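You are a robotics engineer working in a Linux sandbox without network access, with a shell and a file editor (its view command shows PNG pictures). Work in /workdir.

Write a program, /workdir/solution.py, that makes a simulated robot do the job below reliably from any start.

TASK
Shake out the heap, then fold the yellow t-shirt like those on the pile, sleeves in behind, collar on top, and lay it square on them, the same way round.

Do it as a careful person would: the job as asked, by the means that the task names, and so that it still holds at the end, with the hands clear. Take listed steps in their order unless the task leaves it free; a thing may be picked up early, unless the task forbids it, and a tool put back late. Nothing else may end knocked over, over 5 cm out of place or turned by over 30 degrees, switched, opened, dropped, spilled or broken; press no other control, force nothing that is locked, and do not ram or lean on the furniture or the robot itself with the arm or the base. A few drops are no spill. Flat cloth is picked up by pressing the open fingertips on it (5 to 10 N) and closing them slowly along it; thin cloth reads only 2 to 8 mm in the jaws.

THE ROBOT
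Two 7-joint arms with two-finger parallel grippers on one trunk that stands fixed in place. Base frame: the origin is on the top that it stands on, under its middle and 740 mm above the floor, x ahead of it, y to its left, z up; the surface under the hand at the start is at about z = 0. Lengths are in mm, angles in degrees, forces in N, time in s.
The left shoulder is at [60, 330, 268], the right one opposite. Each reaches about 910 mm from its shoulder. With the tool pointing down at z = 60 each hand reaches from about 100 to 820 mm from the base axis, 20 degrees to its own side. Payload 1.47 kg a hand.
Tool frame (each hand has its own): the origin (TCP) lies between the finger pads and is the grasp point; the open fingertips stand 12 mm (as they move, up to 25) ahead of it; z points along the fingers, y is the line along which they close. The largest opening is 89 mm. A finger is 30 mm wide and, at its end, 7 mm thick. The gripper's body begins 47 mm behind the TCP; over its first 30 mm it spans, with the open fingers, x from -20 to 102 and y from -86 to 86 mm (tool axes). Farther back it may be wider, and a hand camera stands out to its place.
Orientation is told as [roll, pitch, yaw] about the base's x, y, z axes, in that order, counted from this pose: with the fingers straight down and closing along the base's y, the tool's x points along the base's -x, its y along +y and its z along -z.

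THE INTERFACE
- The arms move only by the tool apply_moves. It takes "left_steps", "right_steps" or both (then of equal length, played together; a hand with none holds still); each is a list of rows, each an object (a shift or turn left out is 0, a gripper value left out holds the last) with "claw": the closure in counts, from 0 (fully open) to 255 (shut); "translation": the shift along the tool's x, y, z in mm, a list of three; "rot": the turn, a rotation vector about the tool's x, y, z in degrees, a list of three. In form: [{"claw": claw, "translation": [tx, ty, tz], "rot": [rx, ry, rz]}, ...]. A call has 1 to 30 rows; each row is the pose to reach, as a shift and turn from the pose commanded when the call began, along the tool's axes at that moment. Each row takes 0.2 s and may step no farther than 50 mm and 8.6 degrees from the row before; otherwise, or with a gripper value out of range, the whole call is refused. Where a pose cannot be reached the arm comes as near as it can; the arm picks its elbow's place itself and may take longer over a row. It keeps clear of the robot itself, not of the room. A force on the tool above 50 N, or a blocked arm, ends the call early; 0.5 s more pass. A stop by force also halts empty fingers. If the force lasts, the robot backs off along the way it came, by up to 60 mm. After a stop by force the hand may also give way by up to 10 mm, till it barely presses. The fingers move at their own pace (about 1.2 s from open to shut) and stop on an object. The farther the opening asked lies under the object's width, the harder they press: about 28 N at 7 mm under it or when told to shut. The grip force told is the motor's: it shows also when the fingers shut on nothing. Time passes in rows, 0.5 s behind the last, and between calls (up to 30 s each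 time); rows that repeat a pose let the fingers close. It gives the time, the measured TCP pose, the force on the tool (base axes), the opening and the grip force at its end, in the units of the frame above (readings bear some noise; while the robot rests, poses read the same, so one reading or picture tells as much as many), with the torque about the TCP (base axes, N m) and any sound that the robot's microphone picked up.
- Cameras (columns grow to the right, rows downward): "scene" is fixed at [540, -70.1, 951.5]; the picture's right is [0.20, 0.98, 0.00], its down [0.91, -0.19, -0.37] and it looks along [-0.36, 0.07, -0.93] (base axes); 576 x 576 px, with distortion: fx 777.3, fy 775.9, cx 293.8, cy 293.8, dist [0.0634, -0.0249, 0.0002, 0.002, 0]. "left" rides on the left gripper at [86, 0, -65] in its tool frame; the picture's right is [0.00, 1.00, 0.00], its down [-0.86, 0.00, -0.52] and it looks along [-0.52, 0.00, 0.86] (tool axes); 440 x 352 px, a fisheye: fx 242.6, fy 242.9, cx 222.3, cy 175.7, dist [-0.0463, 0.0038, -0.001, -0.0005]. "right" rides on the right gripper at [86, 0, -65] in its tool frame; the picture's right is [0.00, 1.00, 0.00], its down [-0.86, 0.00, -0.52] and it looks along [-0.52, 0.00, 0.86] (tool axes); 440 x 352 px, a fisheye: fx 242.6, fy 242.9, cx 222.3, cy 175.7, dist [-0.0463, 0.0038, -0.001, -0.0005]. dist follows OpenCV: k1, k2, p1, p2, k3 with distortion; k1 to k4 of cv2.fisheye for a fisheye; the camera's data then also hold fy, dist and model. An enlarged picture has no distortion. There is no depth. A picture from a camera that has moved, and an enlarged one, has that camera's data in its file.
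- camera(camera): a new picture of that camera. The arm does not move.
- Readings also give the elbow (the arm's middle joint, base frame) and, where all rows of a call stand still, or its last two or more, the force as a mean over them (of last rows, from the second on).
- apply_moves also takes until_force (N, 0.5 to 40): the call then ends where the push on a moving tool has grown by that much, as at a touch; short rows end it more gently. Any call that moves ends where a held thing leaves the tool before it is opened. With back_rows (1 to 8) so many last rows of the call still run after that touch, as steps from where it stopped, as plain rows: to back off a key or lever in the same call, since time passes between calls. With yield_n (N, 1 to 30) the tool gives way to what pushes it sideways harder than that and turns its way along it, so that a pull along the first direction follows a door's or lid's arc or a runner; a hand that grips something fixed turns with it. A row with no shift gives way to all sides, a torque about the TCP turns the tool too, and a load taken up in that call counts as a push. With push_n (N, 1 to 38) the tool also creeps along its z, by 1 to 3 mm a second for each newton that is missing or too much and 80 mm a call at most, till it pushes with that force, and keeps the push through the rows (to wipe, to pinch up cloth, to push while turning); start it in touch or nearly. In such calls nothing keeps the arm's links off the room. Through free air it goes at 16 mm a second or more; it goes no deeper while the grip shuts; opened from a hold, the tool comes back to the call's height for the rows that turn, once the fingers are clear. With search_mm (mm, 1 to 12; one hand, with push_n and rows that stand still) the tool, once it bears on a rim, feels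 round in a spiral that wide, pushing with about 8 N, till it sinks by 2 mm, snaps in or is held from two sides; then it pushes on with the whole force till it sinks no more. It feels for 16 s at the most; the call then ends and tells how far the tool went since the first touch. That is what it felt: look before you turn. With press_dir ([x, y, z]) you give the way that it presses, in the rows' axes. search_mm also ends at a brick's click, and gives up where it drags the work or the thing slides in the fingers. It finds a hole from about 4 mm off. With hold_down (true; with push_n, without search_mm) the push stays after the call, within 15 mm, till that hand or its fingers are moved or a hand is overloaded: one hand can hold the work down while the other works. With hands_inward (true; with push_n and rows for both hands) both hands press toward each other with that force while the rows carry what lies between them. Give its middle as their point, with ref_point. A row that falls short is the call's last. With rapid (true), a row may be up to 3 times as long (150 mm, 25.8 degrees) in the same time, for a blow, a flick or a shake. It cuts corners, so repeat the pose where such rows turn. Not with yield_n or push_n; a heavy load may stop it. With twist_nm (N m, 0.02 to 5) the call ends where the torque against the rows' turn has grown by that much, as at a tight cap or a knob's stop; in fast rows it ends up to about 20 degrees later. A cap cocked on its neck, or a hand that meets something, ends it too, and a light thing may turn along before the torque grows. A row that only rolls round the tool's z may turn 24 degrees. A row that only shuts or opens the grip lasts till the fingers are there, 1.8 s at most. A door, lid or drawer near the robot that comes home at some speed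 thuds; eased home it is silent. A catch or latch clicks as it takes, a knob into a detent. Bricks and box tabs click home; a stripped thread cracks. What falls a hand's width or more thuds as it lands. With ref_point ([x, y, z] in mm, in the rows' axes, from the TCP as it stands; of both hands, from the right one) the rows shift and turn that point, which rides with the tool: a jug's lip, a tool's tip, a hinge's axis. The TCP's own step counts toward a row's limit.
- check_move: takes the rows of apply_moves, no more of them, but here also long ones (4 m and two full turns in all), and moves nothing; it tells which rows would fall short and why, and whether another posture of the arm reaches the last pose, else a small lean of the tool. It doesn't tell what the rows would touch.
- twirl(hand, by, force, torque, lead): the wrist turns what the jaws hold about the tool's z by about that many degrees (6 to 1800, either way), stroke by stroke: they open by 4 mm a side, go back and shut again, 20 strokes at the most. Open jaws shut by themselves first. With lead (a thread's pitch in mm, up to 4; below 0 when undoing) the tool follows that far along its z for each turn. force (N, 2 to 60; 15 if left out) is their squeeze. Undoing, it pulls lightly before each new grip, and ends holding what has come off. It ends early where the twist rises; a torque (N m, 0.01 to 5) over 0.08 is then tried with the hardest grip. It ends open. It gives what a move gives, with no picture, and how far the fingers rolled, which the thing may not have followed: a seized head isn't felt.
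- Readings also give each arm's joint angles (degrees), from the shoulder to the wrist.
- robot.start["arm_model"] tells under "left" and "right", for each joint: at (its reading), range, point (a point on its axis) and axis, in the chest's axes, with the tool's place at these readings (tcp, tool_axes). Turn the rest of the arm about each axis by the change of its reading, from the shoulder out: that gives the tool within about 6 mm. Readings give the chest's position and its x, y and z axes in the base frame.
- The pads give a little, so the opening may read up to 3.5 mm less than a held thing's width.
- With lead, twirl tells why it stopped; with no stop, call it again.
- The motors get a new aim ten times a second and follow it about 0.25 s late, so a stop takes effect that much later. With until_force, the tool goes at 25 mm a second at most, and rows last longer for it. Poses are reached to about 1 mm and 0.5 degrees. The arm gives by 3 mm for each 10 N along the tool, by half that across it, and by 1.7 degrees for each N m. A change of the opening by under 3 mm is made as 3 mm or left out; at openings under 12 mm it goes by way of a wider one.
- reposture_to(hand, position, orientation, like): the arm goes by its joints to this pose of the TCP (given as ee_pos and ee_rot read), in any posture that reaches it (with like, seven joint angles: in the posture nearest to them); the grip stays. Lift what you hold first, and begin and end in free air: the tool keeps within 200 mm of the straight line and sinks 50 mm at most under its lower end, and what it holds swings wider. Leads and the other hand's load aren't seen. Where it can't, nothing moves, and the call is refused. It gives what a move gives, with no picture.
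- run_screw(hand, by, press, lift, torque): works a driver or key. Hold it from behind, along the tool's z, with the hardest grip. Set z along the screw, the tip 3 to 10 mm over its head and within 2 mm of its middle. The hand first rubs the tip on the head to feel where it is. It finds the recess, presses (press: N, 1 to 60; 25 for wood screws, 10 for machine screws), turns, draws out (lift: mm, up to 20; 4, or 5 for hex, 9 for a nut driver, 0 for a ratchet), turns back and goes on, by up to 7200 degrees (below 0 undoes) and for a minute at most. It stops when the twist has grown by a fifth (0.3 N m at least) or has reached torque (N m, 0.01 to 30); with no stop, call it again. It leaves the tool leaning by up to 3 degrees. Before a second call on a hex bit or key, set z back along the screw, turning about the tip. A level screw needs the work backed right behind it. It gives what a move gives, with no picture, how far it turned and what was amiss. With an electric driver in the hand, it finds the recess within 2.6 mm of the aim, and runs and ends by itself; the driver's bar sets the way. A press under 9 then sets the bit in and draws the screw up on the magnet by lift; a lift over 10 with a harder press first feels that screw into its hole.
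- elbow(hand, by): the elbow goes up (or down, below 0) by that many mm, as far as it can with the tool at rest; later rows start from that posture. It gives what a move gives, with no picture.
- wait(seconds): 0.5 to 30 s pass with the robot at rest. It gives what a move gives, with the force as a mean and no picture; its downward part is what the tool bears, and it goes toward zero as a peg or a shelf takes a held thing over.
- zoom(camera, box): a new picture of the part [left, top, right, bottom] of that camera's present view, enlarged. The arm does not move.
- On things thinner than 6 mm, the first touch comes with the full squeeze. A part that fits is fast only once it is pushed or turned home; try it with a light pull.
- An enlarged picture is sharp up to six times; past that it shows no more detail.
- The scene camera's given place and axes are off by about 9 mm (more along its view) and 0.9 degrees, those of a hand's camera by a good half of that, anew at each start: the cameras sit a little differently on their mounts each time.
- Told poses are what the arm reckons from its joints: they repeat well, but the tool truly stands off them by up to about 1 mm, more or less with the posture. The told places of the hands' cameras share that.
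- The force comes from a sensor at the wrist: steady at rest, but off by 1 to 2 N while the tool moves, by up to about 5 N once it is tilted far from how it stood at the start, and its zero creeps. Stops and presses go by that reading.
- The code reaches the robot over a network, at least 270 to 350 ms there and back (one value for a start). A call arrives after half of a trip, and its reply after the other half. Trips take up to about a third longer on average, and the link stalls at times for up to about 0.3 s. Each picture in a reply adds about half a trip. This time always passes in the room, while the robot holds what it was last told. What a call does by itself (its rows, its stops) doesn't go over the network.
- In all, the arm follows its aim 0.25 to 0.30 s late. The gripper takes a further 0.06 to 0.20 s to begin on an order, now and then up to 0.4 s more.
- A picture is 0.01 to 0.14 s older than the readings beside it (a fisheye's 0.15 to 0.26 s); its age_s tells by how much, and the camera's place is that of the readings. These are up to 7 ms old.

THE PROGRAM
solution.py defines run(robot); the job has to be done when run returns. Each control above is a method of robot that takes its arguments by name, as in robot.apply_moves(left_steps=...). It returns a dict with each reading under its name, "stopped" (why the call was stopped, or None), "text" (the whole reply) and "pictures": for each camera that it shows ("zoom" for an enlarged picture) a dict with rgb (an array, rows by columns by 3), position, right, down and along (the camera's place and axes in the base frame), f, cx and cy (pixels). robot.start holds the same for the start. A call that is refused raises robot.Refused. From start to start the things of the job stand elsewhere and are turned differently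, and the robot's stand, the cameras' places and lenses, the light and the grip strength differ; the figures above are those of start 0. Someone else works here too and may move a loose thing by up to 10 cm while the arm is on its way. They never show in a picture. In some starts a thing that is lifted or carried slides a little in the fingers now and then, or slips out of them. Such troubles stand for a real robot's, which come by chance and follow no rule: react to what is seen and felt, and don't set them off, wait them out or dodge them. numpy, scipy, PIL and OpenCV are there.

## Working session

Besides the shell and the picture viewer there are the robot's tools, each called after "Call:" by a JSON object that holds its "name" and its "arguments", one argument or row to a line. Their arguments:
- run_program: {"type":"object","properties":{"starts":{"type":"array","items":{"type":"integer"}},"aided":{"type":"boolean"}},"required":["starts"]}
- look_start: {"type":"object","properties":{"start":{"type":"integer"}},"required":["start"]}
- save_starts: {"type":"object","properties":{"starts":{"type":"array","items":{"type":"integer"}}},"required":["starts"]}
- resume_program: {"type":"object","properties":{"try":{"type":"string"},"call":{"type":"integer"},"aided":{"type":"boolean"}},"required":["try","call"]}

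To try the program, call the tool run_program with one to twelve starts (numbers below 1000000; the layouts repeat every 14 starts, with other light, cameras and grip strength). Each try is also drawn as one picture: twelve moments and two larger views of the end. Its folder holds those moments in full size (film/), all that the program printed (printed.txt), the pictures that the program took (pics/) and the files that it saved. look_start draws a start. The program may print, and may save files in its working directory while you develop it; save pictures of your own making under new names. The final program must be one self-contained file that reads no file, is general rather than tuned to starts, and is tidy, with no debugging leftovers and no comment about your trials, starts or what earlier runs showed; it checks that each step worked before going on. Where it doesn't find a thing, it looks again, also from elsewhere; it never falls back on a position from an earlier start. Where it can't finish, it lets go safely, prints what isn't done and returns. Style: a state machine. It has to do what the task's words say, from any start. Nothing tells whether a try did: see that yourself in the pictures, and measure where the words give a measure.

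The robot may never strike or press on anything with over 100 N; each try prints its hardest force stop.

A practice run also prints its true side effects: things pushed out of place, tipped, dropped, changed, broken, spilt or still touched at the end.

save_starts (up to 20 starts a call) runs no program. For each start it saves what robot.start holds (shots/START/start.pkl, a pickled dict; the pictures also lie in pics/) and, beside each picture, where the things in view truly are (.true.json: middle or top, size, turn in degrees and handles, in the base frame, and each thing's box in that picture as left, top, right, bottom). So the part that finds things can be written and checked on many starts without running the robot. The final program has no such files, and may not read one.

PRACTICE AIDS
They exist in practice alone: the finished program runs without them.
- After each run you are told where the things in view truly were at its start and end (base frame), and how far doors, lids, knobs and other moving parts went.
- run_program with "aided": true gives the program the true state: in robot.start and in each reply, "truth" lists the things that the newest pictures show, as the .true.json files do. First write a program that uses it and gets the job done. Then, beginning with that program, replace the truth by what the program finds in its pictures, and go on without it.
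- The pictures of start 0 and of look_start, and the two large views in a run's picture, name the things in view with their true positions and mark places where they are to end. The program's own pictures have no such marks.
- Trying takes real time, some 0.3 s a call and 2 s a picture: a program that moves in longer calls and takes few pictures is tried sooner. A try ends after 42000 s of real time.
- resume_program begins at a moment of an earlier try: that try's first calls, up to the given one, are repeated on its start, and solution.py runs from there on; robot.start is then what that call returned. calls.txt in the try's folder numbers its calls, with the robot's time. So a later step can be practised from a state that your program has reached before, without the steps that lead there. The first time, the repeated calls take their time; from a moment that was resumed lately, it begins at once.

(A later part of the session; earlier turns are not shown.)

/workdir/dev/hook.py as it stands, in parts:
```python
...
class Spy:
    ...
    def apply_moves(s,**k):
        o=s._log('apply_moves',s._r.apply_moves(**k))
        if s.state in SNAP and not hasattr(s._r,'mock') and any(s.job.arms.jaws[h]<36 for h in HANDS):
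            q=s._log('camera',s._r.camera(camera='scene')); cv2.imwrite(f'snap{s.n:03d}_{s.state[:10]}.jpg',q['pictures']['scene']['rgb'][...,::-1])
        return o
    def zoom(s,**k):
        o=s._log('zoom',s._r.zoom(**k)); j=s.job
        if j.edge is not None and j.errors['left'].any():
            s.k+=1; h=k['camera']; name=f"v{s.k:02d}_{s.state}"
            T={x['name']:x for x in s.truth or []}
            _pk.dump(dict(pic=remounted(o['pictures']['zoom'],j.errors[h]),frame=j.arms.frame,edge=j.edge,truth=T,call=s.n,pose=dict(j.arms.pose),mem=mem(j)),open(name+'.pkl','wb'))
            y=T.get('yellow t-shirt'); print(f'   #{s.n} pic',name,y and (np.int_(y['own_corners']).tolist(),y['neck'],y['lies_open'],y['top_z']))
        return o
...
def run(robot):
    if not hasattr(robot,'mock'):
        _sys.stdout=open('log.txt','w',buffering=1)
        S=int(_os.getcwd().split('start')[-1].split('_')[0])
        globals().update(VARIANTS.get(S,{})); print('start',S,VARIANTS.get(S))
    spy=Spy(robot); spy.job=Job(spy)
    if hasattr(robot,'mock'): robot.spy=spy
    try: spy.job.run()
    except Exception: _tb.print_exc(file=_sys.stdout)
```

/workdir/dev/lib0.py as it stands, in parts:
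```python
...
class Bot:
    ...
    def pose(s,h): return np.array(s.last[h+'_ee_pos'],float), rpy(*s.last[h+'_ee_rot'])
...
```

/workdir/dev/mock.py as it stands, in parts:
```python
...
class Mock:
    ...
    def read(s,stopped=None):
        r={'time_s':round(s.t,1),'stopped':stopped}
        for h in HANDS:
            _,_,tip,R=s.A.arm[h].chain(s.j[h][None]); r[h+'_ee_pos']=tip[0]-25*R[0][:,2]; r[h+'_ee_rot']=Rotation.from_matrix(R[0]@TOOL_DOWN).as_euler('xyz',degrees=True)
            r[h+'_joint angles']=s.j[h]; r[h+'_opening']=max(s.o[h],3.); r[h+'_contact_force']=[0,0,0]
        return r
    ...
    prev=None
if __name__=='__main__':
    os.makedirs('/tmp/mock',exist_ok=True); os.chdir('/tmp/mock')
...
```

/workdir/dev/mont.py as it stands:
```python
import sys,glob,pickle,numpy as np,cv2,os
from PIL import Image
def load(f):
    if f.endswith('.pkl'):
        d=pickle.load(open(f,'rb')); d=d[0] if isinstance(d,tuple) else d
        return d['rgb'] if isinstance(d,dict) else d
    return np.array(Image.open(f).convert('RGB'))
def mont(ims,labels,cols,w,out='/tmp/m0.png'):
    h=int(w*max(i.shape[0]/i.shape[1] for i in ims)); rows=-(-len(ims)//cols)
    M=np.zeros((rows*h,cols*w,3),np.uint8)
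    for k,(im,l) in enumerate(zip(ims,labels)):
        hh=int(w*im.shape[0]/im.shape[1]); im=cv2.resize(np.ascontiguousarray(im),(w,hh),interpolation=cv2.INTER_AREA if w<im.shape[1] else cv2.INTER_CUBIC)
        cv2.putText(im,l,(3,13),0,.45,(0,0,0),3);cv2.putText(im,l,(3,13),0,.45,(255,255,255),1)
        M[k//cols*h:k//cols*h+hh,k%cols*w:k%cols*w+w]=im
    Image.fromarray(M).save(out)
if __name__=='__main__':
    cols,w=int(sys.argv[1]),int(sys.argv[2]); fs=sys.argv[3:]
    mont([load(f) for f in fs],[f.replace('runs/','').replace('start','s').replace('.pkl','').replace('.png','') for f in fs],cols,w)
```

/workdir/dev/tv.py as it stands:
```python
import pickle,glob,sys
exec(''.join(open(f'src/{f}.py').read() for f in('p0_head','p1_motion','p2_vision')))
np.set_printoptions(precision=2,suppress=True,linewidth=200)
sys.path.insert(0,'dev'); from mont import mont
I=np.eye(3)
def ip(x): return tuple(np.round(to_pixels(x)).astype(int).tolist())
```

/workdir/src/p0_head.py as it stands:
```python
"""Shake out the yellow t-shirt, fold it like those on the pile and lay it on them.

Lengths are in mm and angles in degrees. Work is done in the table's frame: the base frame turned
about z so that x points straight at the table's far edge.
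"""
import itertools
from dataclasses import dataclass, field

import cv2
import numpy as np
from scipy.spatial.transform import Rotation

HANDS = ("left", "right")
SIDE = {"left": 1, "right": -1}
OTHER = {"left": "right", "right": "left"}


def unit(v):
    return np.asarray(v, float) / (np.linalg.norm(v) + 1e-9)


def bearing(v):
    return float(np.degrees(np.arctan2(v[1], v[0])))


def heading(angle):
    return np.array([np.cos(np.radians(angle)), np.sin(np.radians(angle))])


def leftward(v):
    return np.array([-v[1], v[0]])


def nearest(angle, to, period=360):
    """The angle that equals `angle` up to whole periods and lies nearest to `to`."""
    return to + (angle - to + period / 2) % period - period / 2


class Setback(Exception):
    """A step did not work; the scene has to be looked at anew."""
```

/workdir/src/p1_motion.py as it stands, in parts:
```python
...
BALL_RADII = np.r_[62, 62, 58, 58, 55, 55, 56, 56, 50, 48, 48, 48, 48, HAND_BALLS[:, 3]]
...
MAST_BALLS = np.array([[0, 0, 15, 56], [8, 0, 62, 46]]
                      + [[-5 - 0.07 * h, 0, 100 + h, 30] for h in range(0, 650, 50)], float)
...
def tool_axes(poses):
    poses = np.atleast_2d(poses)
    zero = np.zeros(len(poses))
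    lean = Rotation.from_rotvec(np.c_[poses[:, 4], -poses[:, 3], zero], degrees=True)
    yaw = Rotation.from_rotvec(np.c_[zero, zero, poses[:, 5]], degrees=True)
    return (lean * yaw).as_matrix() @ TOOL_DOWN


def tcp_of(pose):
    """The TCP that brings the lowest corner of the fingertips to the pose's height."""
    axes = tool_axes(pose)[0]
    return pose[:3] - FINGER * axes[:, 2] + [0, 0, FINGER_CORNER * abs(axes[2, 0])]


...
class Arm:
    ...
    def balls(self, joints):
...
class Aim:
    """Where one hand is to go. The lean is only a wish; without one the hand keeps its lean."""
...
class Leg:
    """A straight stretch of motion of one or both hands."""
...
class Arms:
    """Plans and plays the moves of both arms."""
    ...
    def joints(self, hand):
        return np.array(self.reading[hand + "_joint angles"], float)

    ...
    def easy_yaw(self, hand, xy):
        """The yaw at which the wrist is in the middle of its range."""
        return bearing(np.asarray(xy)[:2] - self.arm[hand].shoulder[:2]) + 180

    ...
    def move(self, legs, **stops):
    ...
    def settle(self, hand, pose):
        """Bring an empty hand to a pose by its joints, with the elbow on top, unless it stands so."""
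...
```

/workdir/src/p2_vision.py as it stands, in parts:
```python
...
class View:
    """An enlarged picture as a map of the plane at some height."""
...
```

```bash
cd /workdir; sed -i "s/not hasattr(s._r,'mock')/getattr(s._r,'mock',0) is not True/; s/if not hasattr(robot,'mock'):/if getattr(robot,'mock',0) is not True:/; s/if hasattr(robot,'mock'): robot.spy/if getattr(robot,'mock',0) is True: robot.spy/" dev/hook.py; grep -n mock dev/hook.py | cut -c1-120; for s in 101 102 105 108 109 111; do echo "--- $s"; grep -B1 '!!' runs/011_start$s/printed.txt | sed 's/np.float64//g; s/array//g' | cut -c1-520; done
```

```text
18:        if s.state in SNAP and getattr(s._r,'mock',0) is not True and any(s.job.arms.jaws[h]<36 for h in HANDS):
56:    if getattr(robot,'mock',0) is not True:
61:    if getattr(robot,'mock',0) is True: robot.spy=spy
--- 101
   #43 t=139.9 [1534] apply l [176, 216, 142] F[0, -2, 0] o3.6 r [216, -162, 143] F[0, 1, 0] o4.0 stopped in row 21 (left hand): the arm was blocked; the commanded pose is now the measured one
   !! move stopped in row 21 (left hand): the arm was blocked; the commanded pose is now the measured one worst 21 {'left': ([176. , 216.6, 116. ,  -6.9,   5.6, 270.2]), 'right': ([ 212.8, -164.4,  118.1,   -2.1,   -0.1,  269.7])} [([ 36.1, -57.6,   7.5, 172. ,   6.8,  74.5, 128.2]), ([ 42.5, -45. ,   3.7, 167.7,   4.7,  58.8, -47.8])] [('left', Aim(xy=((232.375), (216.36926970149813)), z=12, yaw=(270.0), lean=(-25.0, 0), level=False)), ('right', Aim(xy=((192.375), (-164.36926970149813)), z=12, yaw=(269.99999999999
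--
   #62 t=210.8 [2286] apply l [171, -157, 185] F[0, 0, 0] o50.1 r [479, -539, 356] F[0, 0, 0] o88.8 
   !! move an arm fell short worst 19 {'left': ([ 171.7, -160.8,  159.2,    5.6,   -3.3,  140.6]), 'right': ([ 473., -544.,  330.,    0.,    0.,  180.])} [([ 59.2,   5.6,  20.3, 119.1,  -8.8,  51.7,  45.8]), ([ -2.8,  -2. , -23. ,  97.9,  -1.1,  83.8, -26.2])] [('left', Aim(xy=([ 147.2, -198.2]), z=(-0.3), yaw=133.29936690028921, lean=None, level=False))]
--- 102
   #35 t=104.5 [1028] apply l [160, 240, 50] F[0, 0, 0] o50.0 r [478, -340, 355] F[0, 0, 0] o88.8 
   !! move an arm fell short worst 18 {'left': ([152.3, 231.3,  23.5, -26.9, -16.8,  32.7]), 'right': ([ 473.9, -344. ,  330. ,    0. ,    0. ,  180. ])} [([ 62.6, -88.4, -91.8, 173.6, -59.9,  89.1, -91.2]), ([ -8. , -11.3,   6. , 108. ,   0.8,  83.7,  -2.8])] [('left', Aim(xy=([151.8, 227.1]), z=(-0.3), yaw=32.34833967951775, lean=None, level=False))]
--- 105
   #62 t=206.2 [2121] apply l [93, 181, 153] F[0, -1, 0] o3.1 r [122, -180, 158] F[0, 1, 0] o2.7 
   !! move an arm fell short worst 20 {'left': ([ 92.6, 183.8, 126.8,  -6.7,   8.3, 270. ]), 'right': ([ 119.2, -185.2,  131.9,   -0.2,   -8. ,  270. ])} [([ 41.5, -66.6,  28.2, 169.7,  25.8,  86.4, 137.3]), ([ 51. , -63.5,  19.5, 170.3,  13.6,  79.3, -35.3])] [('left', Aim(xy=((196.18216709588836), (183.1989640168373)), z=12, yaw=(270.0), lean=(-25.0, 0), level=False)), ('right', Aim(xy=((156.18216709588836), (-184.81155066918268)), z=12, yaw=(270.0), lean=(-25.0, 0), level=False))]
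--- 108
   #54 t=175.1 [1736] apply l [168, 211, 46] F[-1, 0, 0] o3.2 r [326, 210, 46] F[-1, 0, 2] o3.5 
   !! move a move is out of reach or too tight worst -23 {'left': ([164.1, 215.3,  20. , -15.5,  15. , 181.1]), 'right': ([320.5, 197.3,  20. , -15.5, -17. , 181.1])} [([ 59.1, -22.3, -15.1, 171.3,  -5.7,  52. ,  52.3]), ([ 50.3,  62.2,  23.7,  53.4, -14.3,  89.6,  67.3])] [('left', Aim(xy=([163.8, 235.3]), z=(140.0), yaw=(181.06231073184455), lean=(0, 0), level=False)), ('right', Aim(xy=([320.2, 217.3]), z=(140.0), yaw=(181.0623107318445), lean=(0, 0), level=False))]
--- 109
   #43 t=140.0 [1419] apply l [104, 198, 153] F[0, -2, 0] o2.1 r [126, -201, 155] F[0, 2, -1] o2.9 
   !! move an arm fell short worst 21 {'left': ([102.1, 202.6, 126.1,  -7.8,  13.8, 270.2]), 'right': ([ 120.6, -205.9,  128.8,   -7.6,   -8.1,  269.7])} [([ 38. , -61.9,  28.5, 168.1,  21.8,  87.7, 135.3]), ([ 46.1, -62.8,  12.8, 170.9,  12.1,  82.8, -42. ])] [('left', Aim(xy=((197.75229710929088), (203.18570082459362)), z=12, yaw=(270.0), lean=(-25.0, 0), level=False)), ('right', Aim(xy=((157.75229710929088), (-204.36070328169095)), z=12, yaw=(270.0), lean=(-25.0, 0), level=False))]
--- 111
   #62 t=213.0 [2414] apply l [171, -119, 272] F[0, 0, 0] o49.6 r [478, -549, 356] F[0, 1, 0] o88.7 
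   !! move an arm fell short worst 6 {'left': ([ 172.5, -119.9,  245.7,    6.3,   -0.1,   40.8]), 'right': ([ 475.1, -551.5,  330. ,    0. ,    0. ,  180. ])} [([ 69.9,  -3.9,   8.8, 114.6,  -6. ,  68.2, -57.8]), ([-14.5,  -1.3, -12.9,  97.3,  -0.3,  83.8, -27.6])] [('left', Aim(xy=([  86.5, -208.5]), z=(-0.3), yaw=-55.696107131629205, lean=None, level=False))]
```

```bash
cd /workdir; cat > dev/views.py <<'E'
"python3 dev/views.py COLS W files... : top-down maps of saved views"
exec(open('/workdir/dev/tv.py').read())
def topview(f,h=None,box=(560,20,330,-400)):
    d=pickle.load(open(f,'rb')); h=h or (50 if 'inspect' in f else 4)
    v=View(d['pic'],d['frame'],h); im=v.rgb.copy()
    T=d['truth'].get('yellow t-shirt')
    if T:
        for k,c in enumerate(T['own_corners']): cv2.circle(im,ip((d['frame']@c)[:2]),4,[(255,0,0),(255,0,255),(0,255,255),(0,0,255)][k],-1)
        cv2.circle(im,ip((d['frame']@T['neck'])[:2]),4,(255,255,255),-1)
    a=ip((box[0],box[2])); b=ip((box[1],box[3])); return im[a[1]:b[1],a[0]:b[0]]
if __name__=='__main__':
    fs=sys.argv[3:]
    mont([topview(f) for f in fs],[f.split('start')[-1].replace('.pkl','') for f in fs],int(sys.argv[1]),int(sys.argv[2]))
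E
python3 dev/views.py 4 400 $(for s in 99 100 101 102 103 104 105 107 108 109 110 111; do ls runs/011_start$s/v04_*.pkl 2>/dev/null; done); cp /tmp/m0.png /tmp/m1.png;  python3 dev/views.py 4 400 runs/011_start104/v0[5-8]*.pkl runs/011_start110/v0[5-8]*.pkl runs/011_start108/v0[5-8]*.pkl
```

```text
(no output)
```

View /tmp/m1.png

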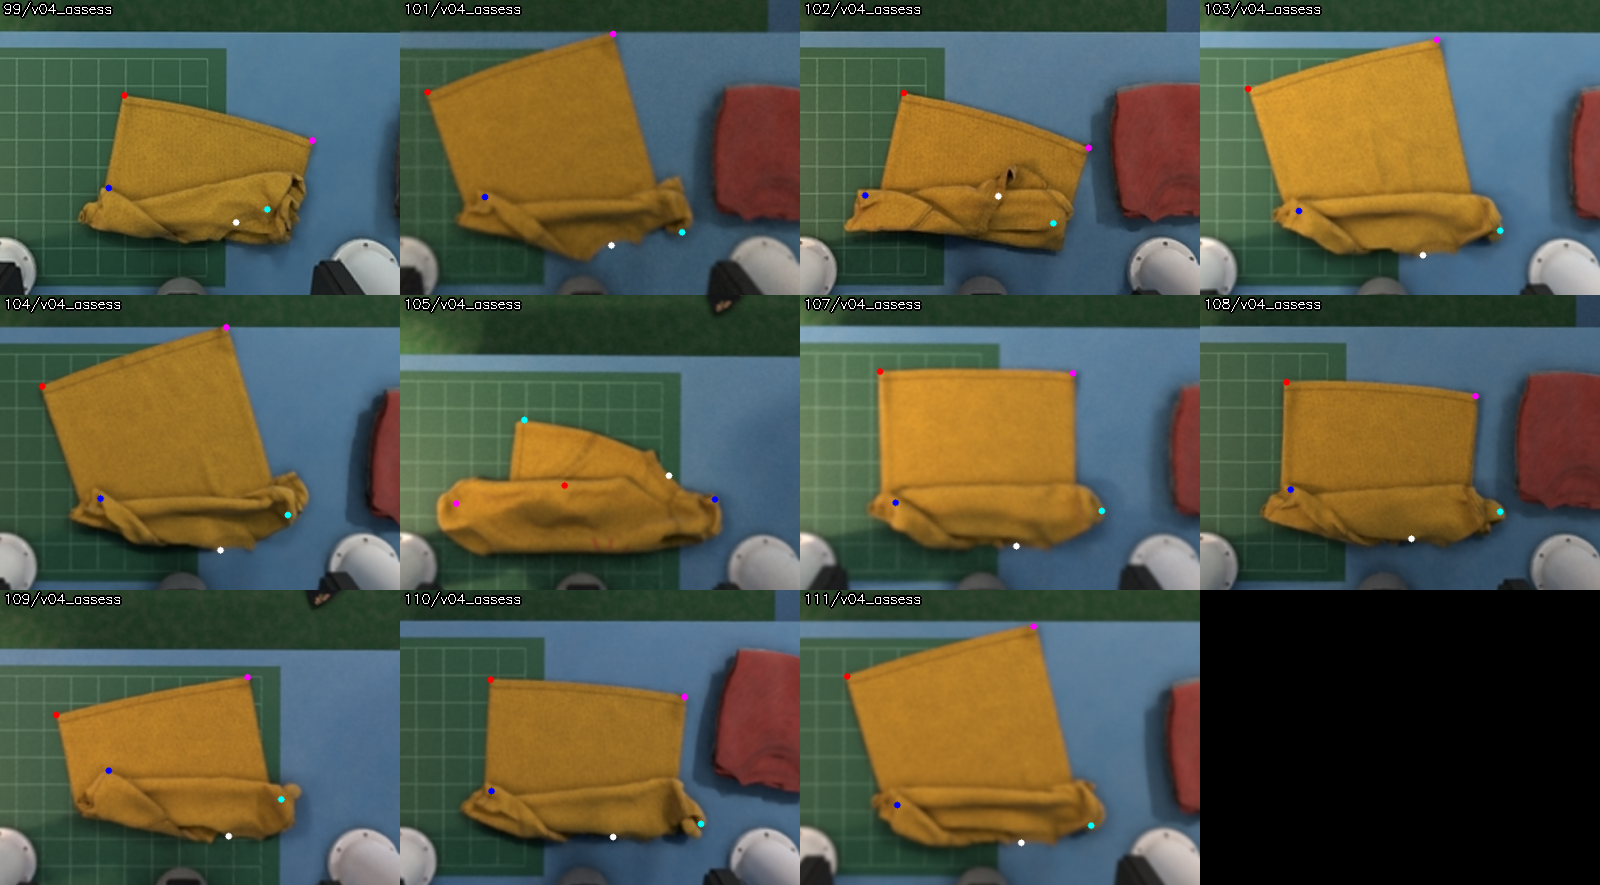

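View /tmp/m0.png

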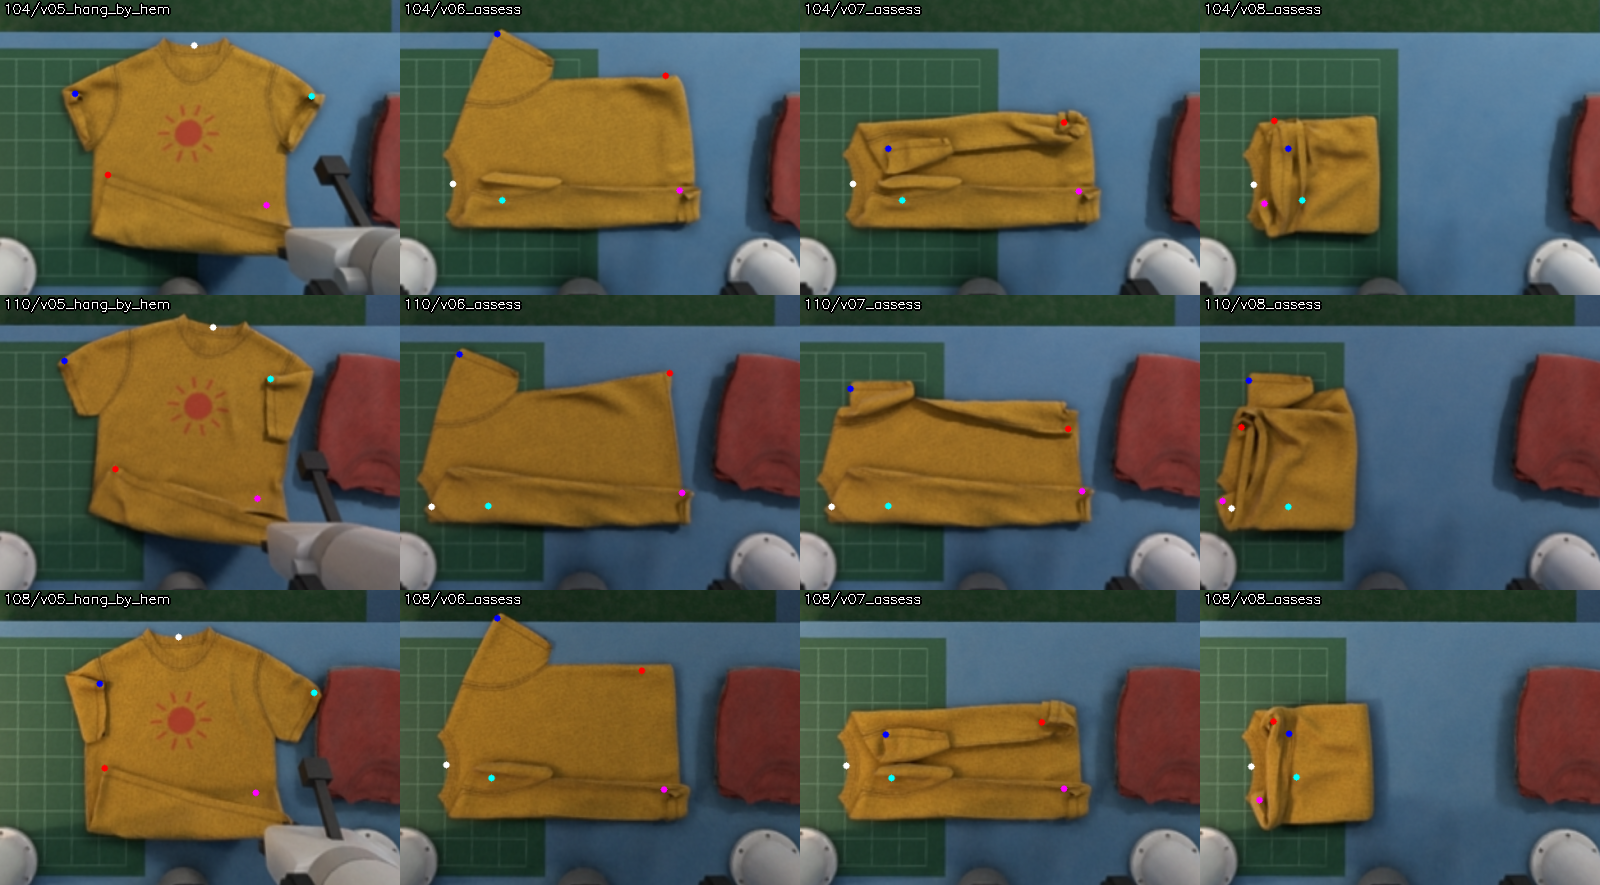

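View /workdir/runs/011_start104/film.png

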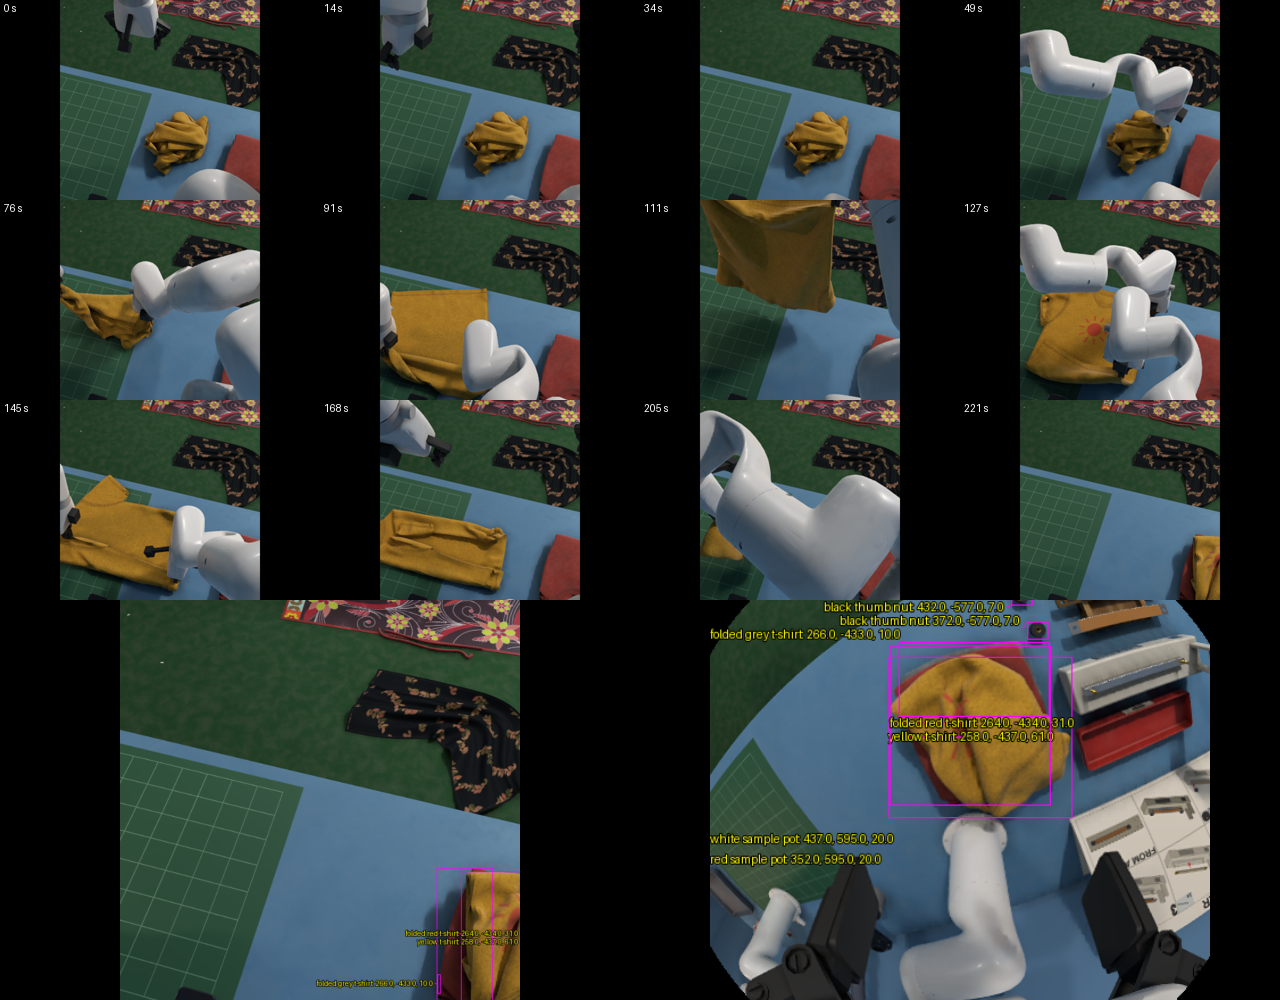

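```bash
cd /workdir; ls runs/011_start104/film; python3 - <<'E'
exec(open('dev/tv.py').read())
from PIL import Image
ims=[];L=[]
for s in (104,110):
    for f in ('v10_carry','v11_inspect'):
        ims.append(pickle.load(open(f'runs/011_start{s}/{f}.pkl','rb'))['pic']['rgb']); L.append(f'{s} {f}')
mont(ims,L,4,400)
E
```

```text
00_0s.png
01_14s.png
02_34s.png
03_49s.png
04_76s.png
05_91s.png
06_111s.png
07_127s.png
08_145s.png
09_168s.png
10_205s.png
11_221s.png
```

View /tmp/m0.png

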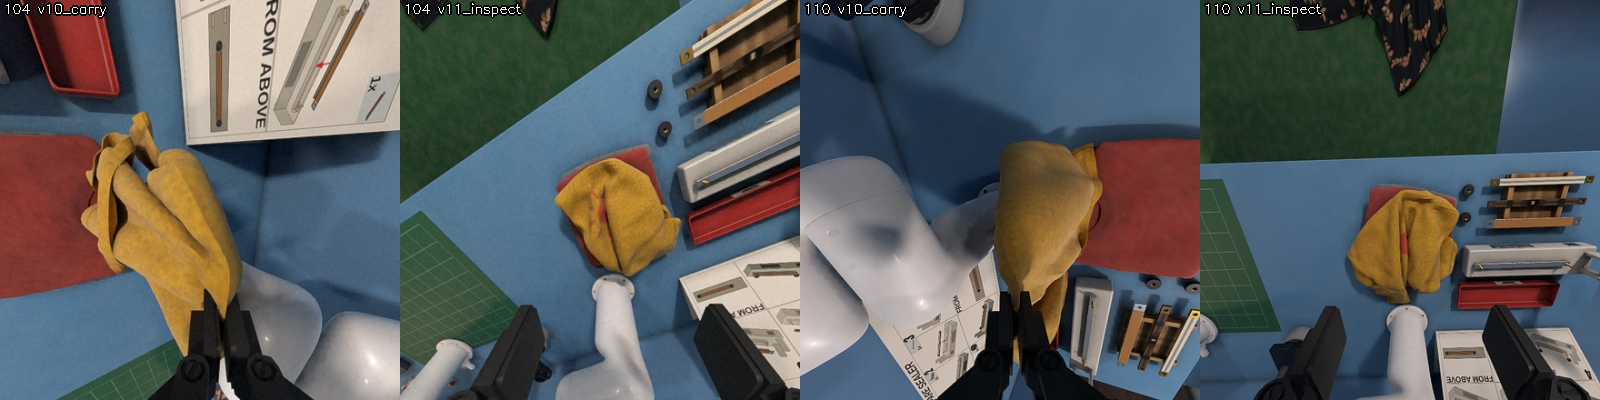

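```bash
cd /workdir; ls runs/011_start{99,101,103,105,107,109,111}/v*hang* ; python3 dev/views.py 4 400 runs/011_start{99,101,103,105,107,109,111}/v*hang*.pkl runs/011_start99/v08* runs/011_start111/v06* runs/011_start103/v12* runs/011_start99/v06*; for s in 103 107; do grep -B5 'holds no' runs/011_start$s/printed.txt | cut -c1-200; done; for s in 99 111; do grep -A9 '== lay_and' runs/011_start$s/printed.txt | cut -c1-170; done
```

```text
runs/011_start101/v05_hang_by_hem.pkl
runs/011_start103/v05_hang_by_hem.pkl
runs/011_start103/v11_hang_by_hem.pkl
runs/011_start105/v07_hang_by_hem.pkl
runs/011_start107/v05_hang_by_hem.pkl
runs/011_start109/v05_hang_by_hem.pkl
runs/011_start111/v05_hang_by_hem.pkl
runs/011_start99/v07_hang_by_hem.pkl
   #36 t=117.3 [1148] apply l [168, 156, 155] F[0, 0, 0] o2.4 r [178, -151, 157] F[0, 0, 0] o3.2 
   #37 t=119.5 [1170] apply l [168, 155, 276] F[0, 0, 0] o34.4 r [179, -150, 157] F[0, 0, 0] o3.2 
   #38 t=121.8 [1192] apply l [289, 42, 466] F[0, 0, 0] o88.8 r [179, -151, 157] F[0, 0, 0] o3.2 
   #39 pic v05_hang_by_hem ([[249, 120, 18], [192, -153, 142], [393, -214, 18], [358, 231, 17]], [470.0, -15.0, 2.0], 0.71, 146.0)
   #40 t=128.4 [1266] apply l [416, -186, 29] F[1, -1, 7] o0.8 r [179, -150, 157] F[0, 0, 0] o3.2 
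hang_by_hem: the left hand holds no cloth
   #37 t=124.4 [1299] apply l [168, 158, 155] F[0, 0, 0] o2.4 r [178, -148, 157] F[0, 1, 0] o4.1 
   #38 t=126.6 [1325] apply l [168, 157, 275] F[0, 0, 0] o34.3 r [178, -148, 158] F[0, 1, 0] o4.1 
   #39 t=128.8 [1347] apply l [287, 44, 467] F[0, 0, 0] o88.4 r [178, -148, 158] F[0, 1, 0] o4.1 
   #40 pic v05_hang_by_hem ([[241, 110, 7], [194, -151, 136], [366, -190, 24], [350, 235, 7]], [450.0, -18.0, 2.0], 0.68, 151.0)
   #41 t=135.4 [1414] apply l [400, -189, 29] F[-1, 1, 6] o0.0 r [178, -147, 158] F[0, 1, 0] o4.1 
hang_by_hem: the left hand holds no cloth
== lay_and_fold_near_side
   #59 t=192.7 [2276] apply l [442, 197, 506] F[0, -2, -1] o3.2 r [444, -190, 465] F[0, 2, 0] o2.9 stopped in row 5 (right hand): the force on the tool changed by as much
   #60 t=195.4 [2303] apply l [442, 194, 505] F[0, -1, -1] o3.2 r [446, -186, 465] F[0, 1, 0] o2.9 
   #61 t=202.6 [2385] apply l [240, 194, 36] F[-1, -1, 0] o3.2 r [201, -190, 37] F[-1, 2, 1] o3.2 
   #62 t=204.8 [2409] apply l [255, 194, 157] F[0, 0, 0] o33.9 r [218, -190, 157] F[0, 0, 1] o33.9 
== assess
   #63 t=208.5 [2412] apply l [288, 12, 466] F[0, 0, 0] o89.0 r [478, -366, 355] F[0, 0, 0] o89.0 
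   #64 pic v08_assess ([[392, -193, 10], [209, -171, 31], [248, 144, 5], [509, 128, 7]], [240.0, 223.0, 2.0], 0.66, 39.0)
   shape 120272 [330.2  11.9] [442.4 372.7] fill 0.73 print 0 [0.28, 0.29, 0.34, 0.35]
   cross w 264 len 434 skew 9.1 rough 3/34/6 near 146 ang 0.4
== lay_and_fold_near_side
   #41 t=138.7 [1559] apply l [444, 197, 505] F[0, -3, -1] o3.1 r [447, -192, 464] F[0, 2, 0] o2.7 stopped in row 5 (right hand): the force on the tool changed by as much
   #42 t=141.5 [1592] apply l [444, 194, 505] F[0, -2, 0] o3.1 r [446, -188, 465] F[0, 2, 0] o2.7 
   #43 t=148.8 [1678] apply l [239, 191, 37] F[0, -2, 0] o3.1 r [203, -192, 36] F[-1, 2, 2] o2.7 
   #44 t=151.1 [1705] apply l [254, 192, 158] F[0, 0, 0] o34.3 r [219, -192, 157] F[0, 1, 0] o34.7 
== assess
   #45 t=154.8 [1708] apply l [289, 11, 468] F[0, 0, 0] o88.4 r [479, -368, 356] F[0, 0, 0] o88.4 
   #46 pic v06_assess ([[414, -149, 2], [205, -172, 23], [202, 156, 12], [529, 110, 3]], [262.0, 217.0, 2.0], 0.69, 34.0)
   shape 127210 [342.2  10. ] [391.2 445.5] fill 0.73 print 0 [0.29, 0.32, 0.32, 0.37]
   cross w 277 len 436 skew 12.9 rough 2/31/7 near 150 ang 1.0
```

View /tmp/m0.png

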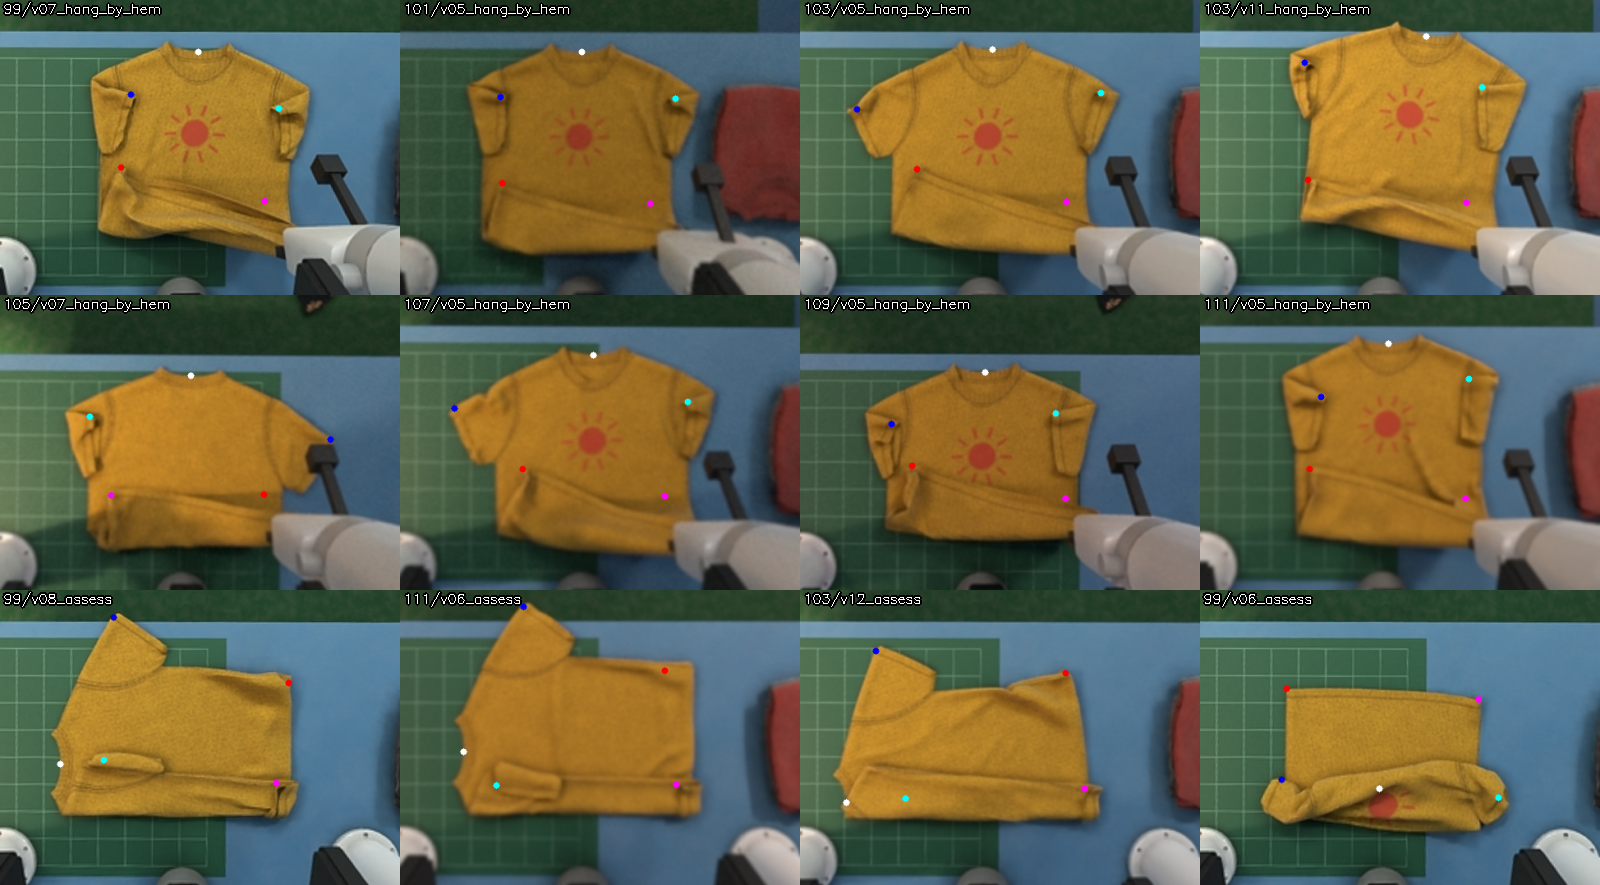

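```bash
cd /workdir; cat > dev/probe1.py <<'E'
import pickle as _pk,sys as _sys
np.set_printoptions(precision=1,suppress=True,linewidth=220)
def steps(A,hand,poses):
    axes,tcp=tool_axes(A.pose[hand])[0],tcp_of(A.pose[hand])
    return [{"translation":(axes.T@(tcp_of(p)-tcp)).tolist(),"rot":Rotation.from_matrix(axes.T@tool_axes(p)[0]).as_rotvec(degrees=True).tolist()} for p in poses]
def run(robot):
    A=Arms(robot); print(robot.start['arm_model']['left']['range'])
    A.settle('left',np.array([320,100,300,0,0,180.])); A.settle('right',np.array([500,-400,300,0,0,180.]))
    for hand,a,b in [('left',[300,-100,160,0,0,180],[100,-200,160,0,0,180]),('left',[250,190,125,0,0,270],[50,190,125,0,0,270]),('left',[250,190,20,0,0,270],[50,190,20,-15,15,270]),('left',[300,-200,50,0,-20,180],[300,-600,50,0,-65,180]),('right',[300,-200,90,0,0,180],[100,-180,150,0,0,180])]:
        o=robot.check_move(**{hand+'_steps':steps(A,hand,np.linspace(a,b,21))}); print({k:v for k,v in o.items() if k not in('truth','pictures')})
E
cat src/p0_head.py src/p1_motion.py dev/probe1.py > solution.py
```

```text
(no output)
```

Call:
{"name": "run_program", "arguments": {
  "starts": [100],
  "aided": true
}}

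```text
start 100: the program ran to its end; ended at 10 s after 7 calls; force stops 0; side effects: none; picture: runs/012_start100/film.png
truly, at the start (base frame, mm): yellow t-shirt middle [387.0, -166.0, 30.0], its own corners (two of the hem, then the upper outer ends) [[466.0, -177.0, 2.0], [395.0, -136.0, 4.0], [389.0, -79.0, 1.0], [452.0, -248.0, 1.0]], the middle of its top edge [285.0, -152.0, 9.0], 18% lying open; folded red t-shirt middle [281.0, -434.0, 31.0], turned 89.0 degrees; black thumb nut middle [432.0, -577.0, 7.0], turned 0.0 degrees; black thumb nut middle [372.0, -577.0, 7.0], turned 0.0 degrees; folded grey t-shirt middle [284.0, -436.0, 10.0], turned 86.0 degrees; jaw cover middle [358.0, -730.0, 21.0], turned 90.0 degrees; burnt element middle [402.0, -730.0, 19.0], turned 90.0 degrees; new element middle [446.0, -730.0, 19.0], turned 90.0 degrees; strip rest middle [402.0, -730.0, 8.0], turned 90.0 degrees; spare sealer middle [267.0, -730.0, 56.0], turned 90.0 degrees; scrap tray middle [157.0, -710.0, 13.0], turned 90.0 degrees
truly, at the end (base frame, mm): yellow t-shirt middle [387.0, -166.0, 30.0], its own corners (two of the hem, then the upper outer ends) [[466.0, -177.0, 2.0], [395.0, -136.0, 4.0], [389.0, -79.0, 1.0], [452.0, -248.0, 1.0]], the middle of its top edge [285.0, -152.0, 9.0], 18% lying open; black thumb nut middle [432.0, -577.0, 7.0], turned 0.0 degrees; folded red t-shirt middle [281.0, -434.0, 31.0], turned 89.0 degrees; folded grey t-shirt middle [284.0, -436.0, 10.0], turned 86.0 degrees; black thumb nut middle [372.0, -577.0, 7.0], turned 0.0 degrees
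[[-175.0, 175.0], [-116.0, 118.0], [-175.0, 175.0], [-3.0, 181.0], [-175.0, 175.0], [-95.0, 178.0], [-175.0, 175.0]]
{'stopped': None, 'text': 'left hand would fall short: row 17, 18, 19, 20, 21 (row 17: the arm would meet the other arm; short by 7.0 mm and 0.0 degrees; no clear posture reaches the last pose from here)', 'left hand would fall short': 'row 17, 18, 19, 20, 21 (row 17: the arm would meet the other arm; short by 7.0 mm and 0.0 degrees; no clear posture reaches the last pose from here)'}
{'stopped': None, 'text': "left hand would fall short: row 14, 15, 16, 17, 18, 19, 20, 21 (row 14: the arm would meet the robot's body; short by 5.0 mm and 0.0 degrees; no clear posture reaches the last pose from here; it does with the tool turned by [21.0, 21.0, 0.0] degrees about the base axes)", 'left hand would fall short': "row 14, 15, 16, 17, 18, 19, 20, 21 (row 14: the arm would meet the robot's body; short by 5.0 mm and 0.0 degrees; no clear posture reaches the last pose from here; it does with the tool turned by [21.0, 21.0, 0.0] degrees about the base axes)"}
{'stopped': None, 'text': 'every row is in reach', 'every row is in reach': ''}
{'stopped': None, 'text': 'left hand would fall short: row 19, 20, 21 (row 19: the arm is stretched; short by 20.0 mm and 2.0 degrees; no clear posture reaches the last pose from here)', 'left hand would fall short': 'row 19, 20, 21 (row 19: the arm is stretched; short by 20.0 mm and 2.0 degrees; no clear posture reaches the last pose from here)'}
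{'stopped': None, 'text': 'every row is in reach', 'every row is in reach': ''}
```

```bash
cd /workdir; cat > /tmp/t1.py <<'E'
exec(open('dev/tv.py').read())
class R: start=pickle.load(open('shots/3/start.pkl','rb'))
A=Arms(R)
names='st0 st1 sh+ sh- ua1 ua2 el+ el- f1 f2 f3 w+ w- h0 h1 h2 h3 h4 cam camarm fi+ fi- tip'.split()
cases={'100':([48,-38.1,-1.7,167.7,5.5,63.6,104.9],[15.2,-45.1,39.2,165.9,27.3,69.8,24.1]),
'101a':([36.1,-57.6,7.5,172.,6.8,74.5,128.2],[42.5,-45.,3.7,167.7,4.7,58.8,-47.8]),
'101b':([59.2,5.6,20.3,119.1,-8.8,51.7,45.8],[-2.8,-2.,-23.,97.9,-1.1,83.8,-26.2]),
'102':([62.6,-88.4,-91.8,173.6,-59.9,89.1,-91.2],[-8.,-11.3,6.,108.,0.8,83.7,-2.8]),
'105':([41.5,-66.6,28.2,169.7,25.8,86.4,137.3],[51.,-63.5,19.5,170.3,13.6,79.3,-35.3]),
'109':([38.,-61.9,28.5,168.1,21.8,87.7,135.3],[46.1,-62.8,12.8,170.9,12.1,82.8,-42.]),
'111':([69.9,-3.9,8.8,114.6,-6.,68.2,-57.8],[-14.5,-1.3,-12.9,97.3,-0.3,83.8,-27.6])}
for k,c in cases.items():
    B={h:A.arm[h].balls(np.array([j]))[0] for h,j in zip(HANDS,c)}
    print(k)
    for h in HANDS:
        b=B[h]; i=(b[:,0]-BALL_RADII).argmin(); g=np.linalg.norm(b[:,None]-MAST_BALLS[:,:3],axis=2)-BALL_RADII[:,None]-MAST_BALLS[:,3]; m=np.unravel_index(g.argmin(),g.shape)
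        o=np.linalg.norm(b[9:,None]-b[:6],axis=2)-BALL_RADII[9:,None]-BALL_RADII[:6]; n=np.unravel_index(o.argmin(),o.shape)
        print('  ',h,'back',names[i],b[i].round(),round(b[i,0]-BALL_RADII[i]),'| mast',names[m[0]],m[1],round(g.min()),'| own',names[9+n[0]],names[n[1]],round(o.min()))
    g=np.linalg.norm(B['left'][:,None]-B['right'],axis=2)-BALL_RADII[:,None]-BALL_RADII; m=np.unravel_index(g.argmin(),g.shape); print('   between',names[m[0]],names[m[1]],round(g.min()))
E
python3 /tmp/t1.py; ls runs/011_start100/film; python3 dev/mont.py 3 520 runs/011_start100/film/11* runs/011_start100/pics/000_left.png runs/011_start100/pics/000_right.png
```

```text
100
   left back el- [-58. 411. 532.] -114 | mast tip 1 177 | own f2 ua1 65
   right back el+ [-143. -323.  488.] -199 | mast w+ 7 137 | own f3 sh+ 70
   between h0 h0 190
101a
   left back el- [-144.  427.  465.] -200 | mast w- 8 188 | own cam sh+ 46
   right back el+ [ -93. -418.  511.] -149 | mast w+ 8 182 | own f2 ua1 65
   between h2 cam 218
101b
   left back sh- [ 19. 305. 268.] -39 | mast w- 8 79 | own f2 ua2 148
   right back ua2 [  53. -330.  473.] -2 | mast sh+ 5 205 | own f2 ua2 169
   between h3 sh+ 40
102
   left back ua2 [-34. 512. 274.] -89 | mast cam 1 198 | own w- sh+ -1
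   right back ua2 [  20. -324.  469.] -35 | mast sh+ 5 207 | own f2 ua2 160
   between cam sh+ 436
105
   left back el- [-169.  459.  412.] -225 | mast w- 8 119 | own cam sh- 5
   right back el+ [-134. -489.  433.] -190 | mast cam 4 103 | own h4 sh+ 55
   between h2 cam 188
109
   left back el- [-167.  437.  432.] -223 | mast w- 8 115 | own cam sh- 9
   right back el+ [-140. -472.  441.] -196 | mast cam 4 125 | own h4 sh+ 42
   between h0 h0 210
111
   left back sh- [ 15. 314. 268.] -43 | mast w- 10 68 | own f2 ua2 153
   right back sh- [  48. -376.  268.] -10 | mast sh+ 5 209 | own f2 ua2 170
   between cam sh+ 47
00_0s.png
01_9s.png
02_14s.png
03_19s.png
04_27s.png
05_34s.png
06_49s.png
07_55s.png
08_70s.png
09_76s.png
10_85s.png
11_87s.png
```

View /tmp/m0.png

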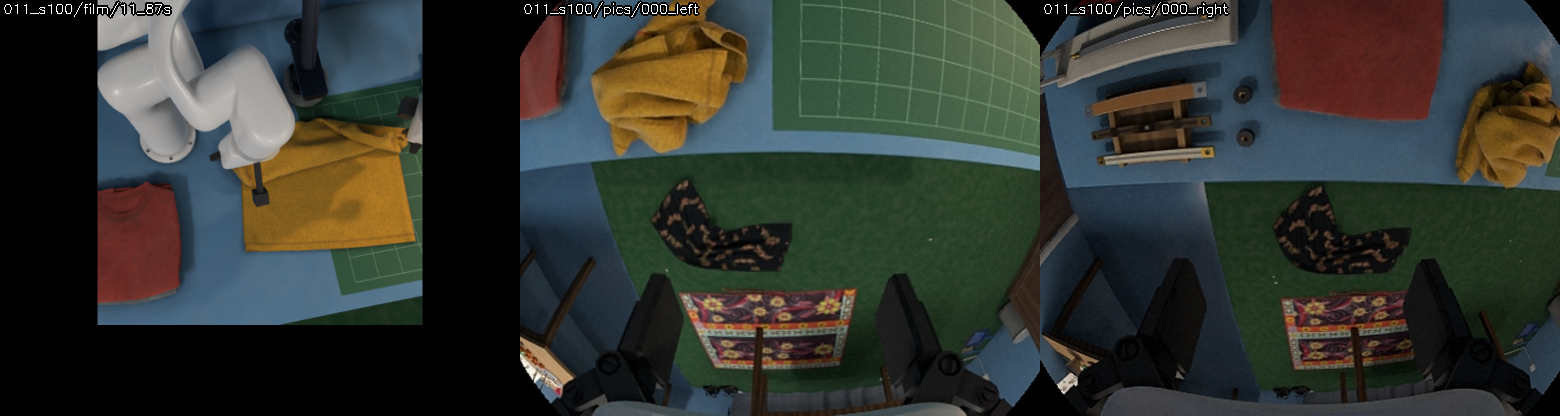

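```bash
cd /workdir; cat > dev/probe2.py <<'E'
import pickle as _pk,sys as _sys,os as _os
def steps(A,hand,poses):
    axes,tcp=tool_axes(A.pose[hand])[0],tcp_of(A.pose[hand])
    return [{"translation":(axes.T@(tcp_of(p)-tcp)).tolist(),"rot":Rotation.from_matrix(axes.T@tool_axes(p)[0]).as_rotvec(degrees=True).tolist()} for p in poses]
def run(robot):
    S=int(_os.getcwd().split('start')[-1].split('_')[0]); rng=np.random.default_rng(S); A=Arms(robot); out=[]
    A.settle('right',np.array([520,-330,300,0,0,180.])); A.settle('left',np.array([520,330,300,0,0,180.]))
    for rep in range(4):
      for hand in HANDS:
        sg=SIDE[hand]; o=OTHER[hand]
        op=np.array([rng.uniform(330,450),-sg*rng.uniform(60,200),rng.uniform(110,300),0,0,180+rng.uniform(-90,90)]) if rep%2 else np.array([520,-sg*400,300,0,0,180.])
        A.move([Leg({h:Aim((520,330*SIDE[h]),300,180) for h in HANDS})])
        A.move([Leg({o:Aim(op[:2],op[2],op[5]),hand:Aim((420,sg*260),250,180)})])
        for k in range(26):
            lean=rng.uniform(-25,25,2); z=rng.choice([5,5,60,130,250]); kind='hand' if rep%2 else ['own','mast','other'][k%3]
            if kind=='own': c=np.array([60,330*sg]); d=heading(-sg*rng.uniform(0,75)); a,b=c+250*d,c+70*d
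            if kind=='mast': c=np.array([0,0]); d=heading(rng.uniform(-50,50)); a,b=c+260*d,c+80*d
            if kind=='other': c=np.array([60,-330*sg]); d=heading(sg*rng.uniform(-50,50)); a,b=c+320*d,c+110*d; lean=lean+[0,-sg*20]
            if kind=='hand': c=op[:2]; d=heading(sg*rng.uniform(50,150)); a,b=c+280*d,c+60*d; z=max(5,op[2]+rng.uniform(-100,100))
            yaw=A.easy_yaw(hand,b)+rng.uniform(-140,140)
            poses=np.linspace(np.r_[a,z,lean,yaw],np.r_[b,z,lean,yaw],27); poses=np.vstack([np.linspace(A.pose[hand],poses[0],4)[1:-1],poses])
            r=robot.check_move(**{hand+'_steps':steps(A,hand,poses)})
            out.append(dict(kind=kind,hand=hand,joints={h:A.joints(h) for h in HANDS},pose=A.pose[hand].copy(),poses=poses,text=r['text']))
        _pk.dump(out,open('probe.pkl','wb'))
E
cat src/p0_head.py src/p1_motion.py dev/probe2.py > solution.py
```

```text
(no output)
```

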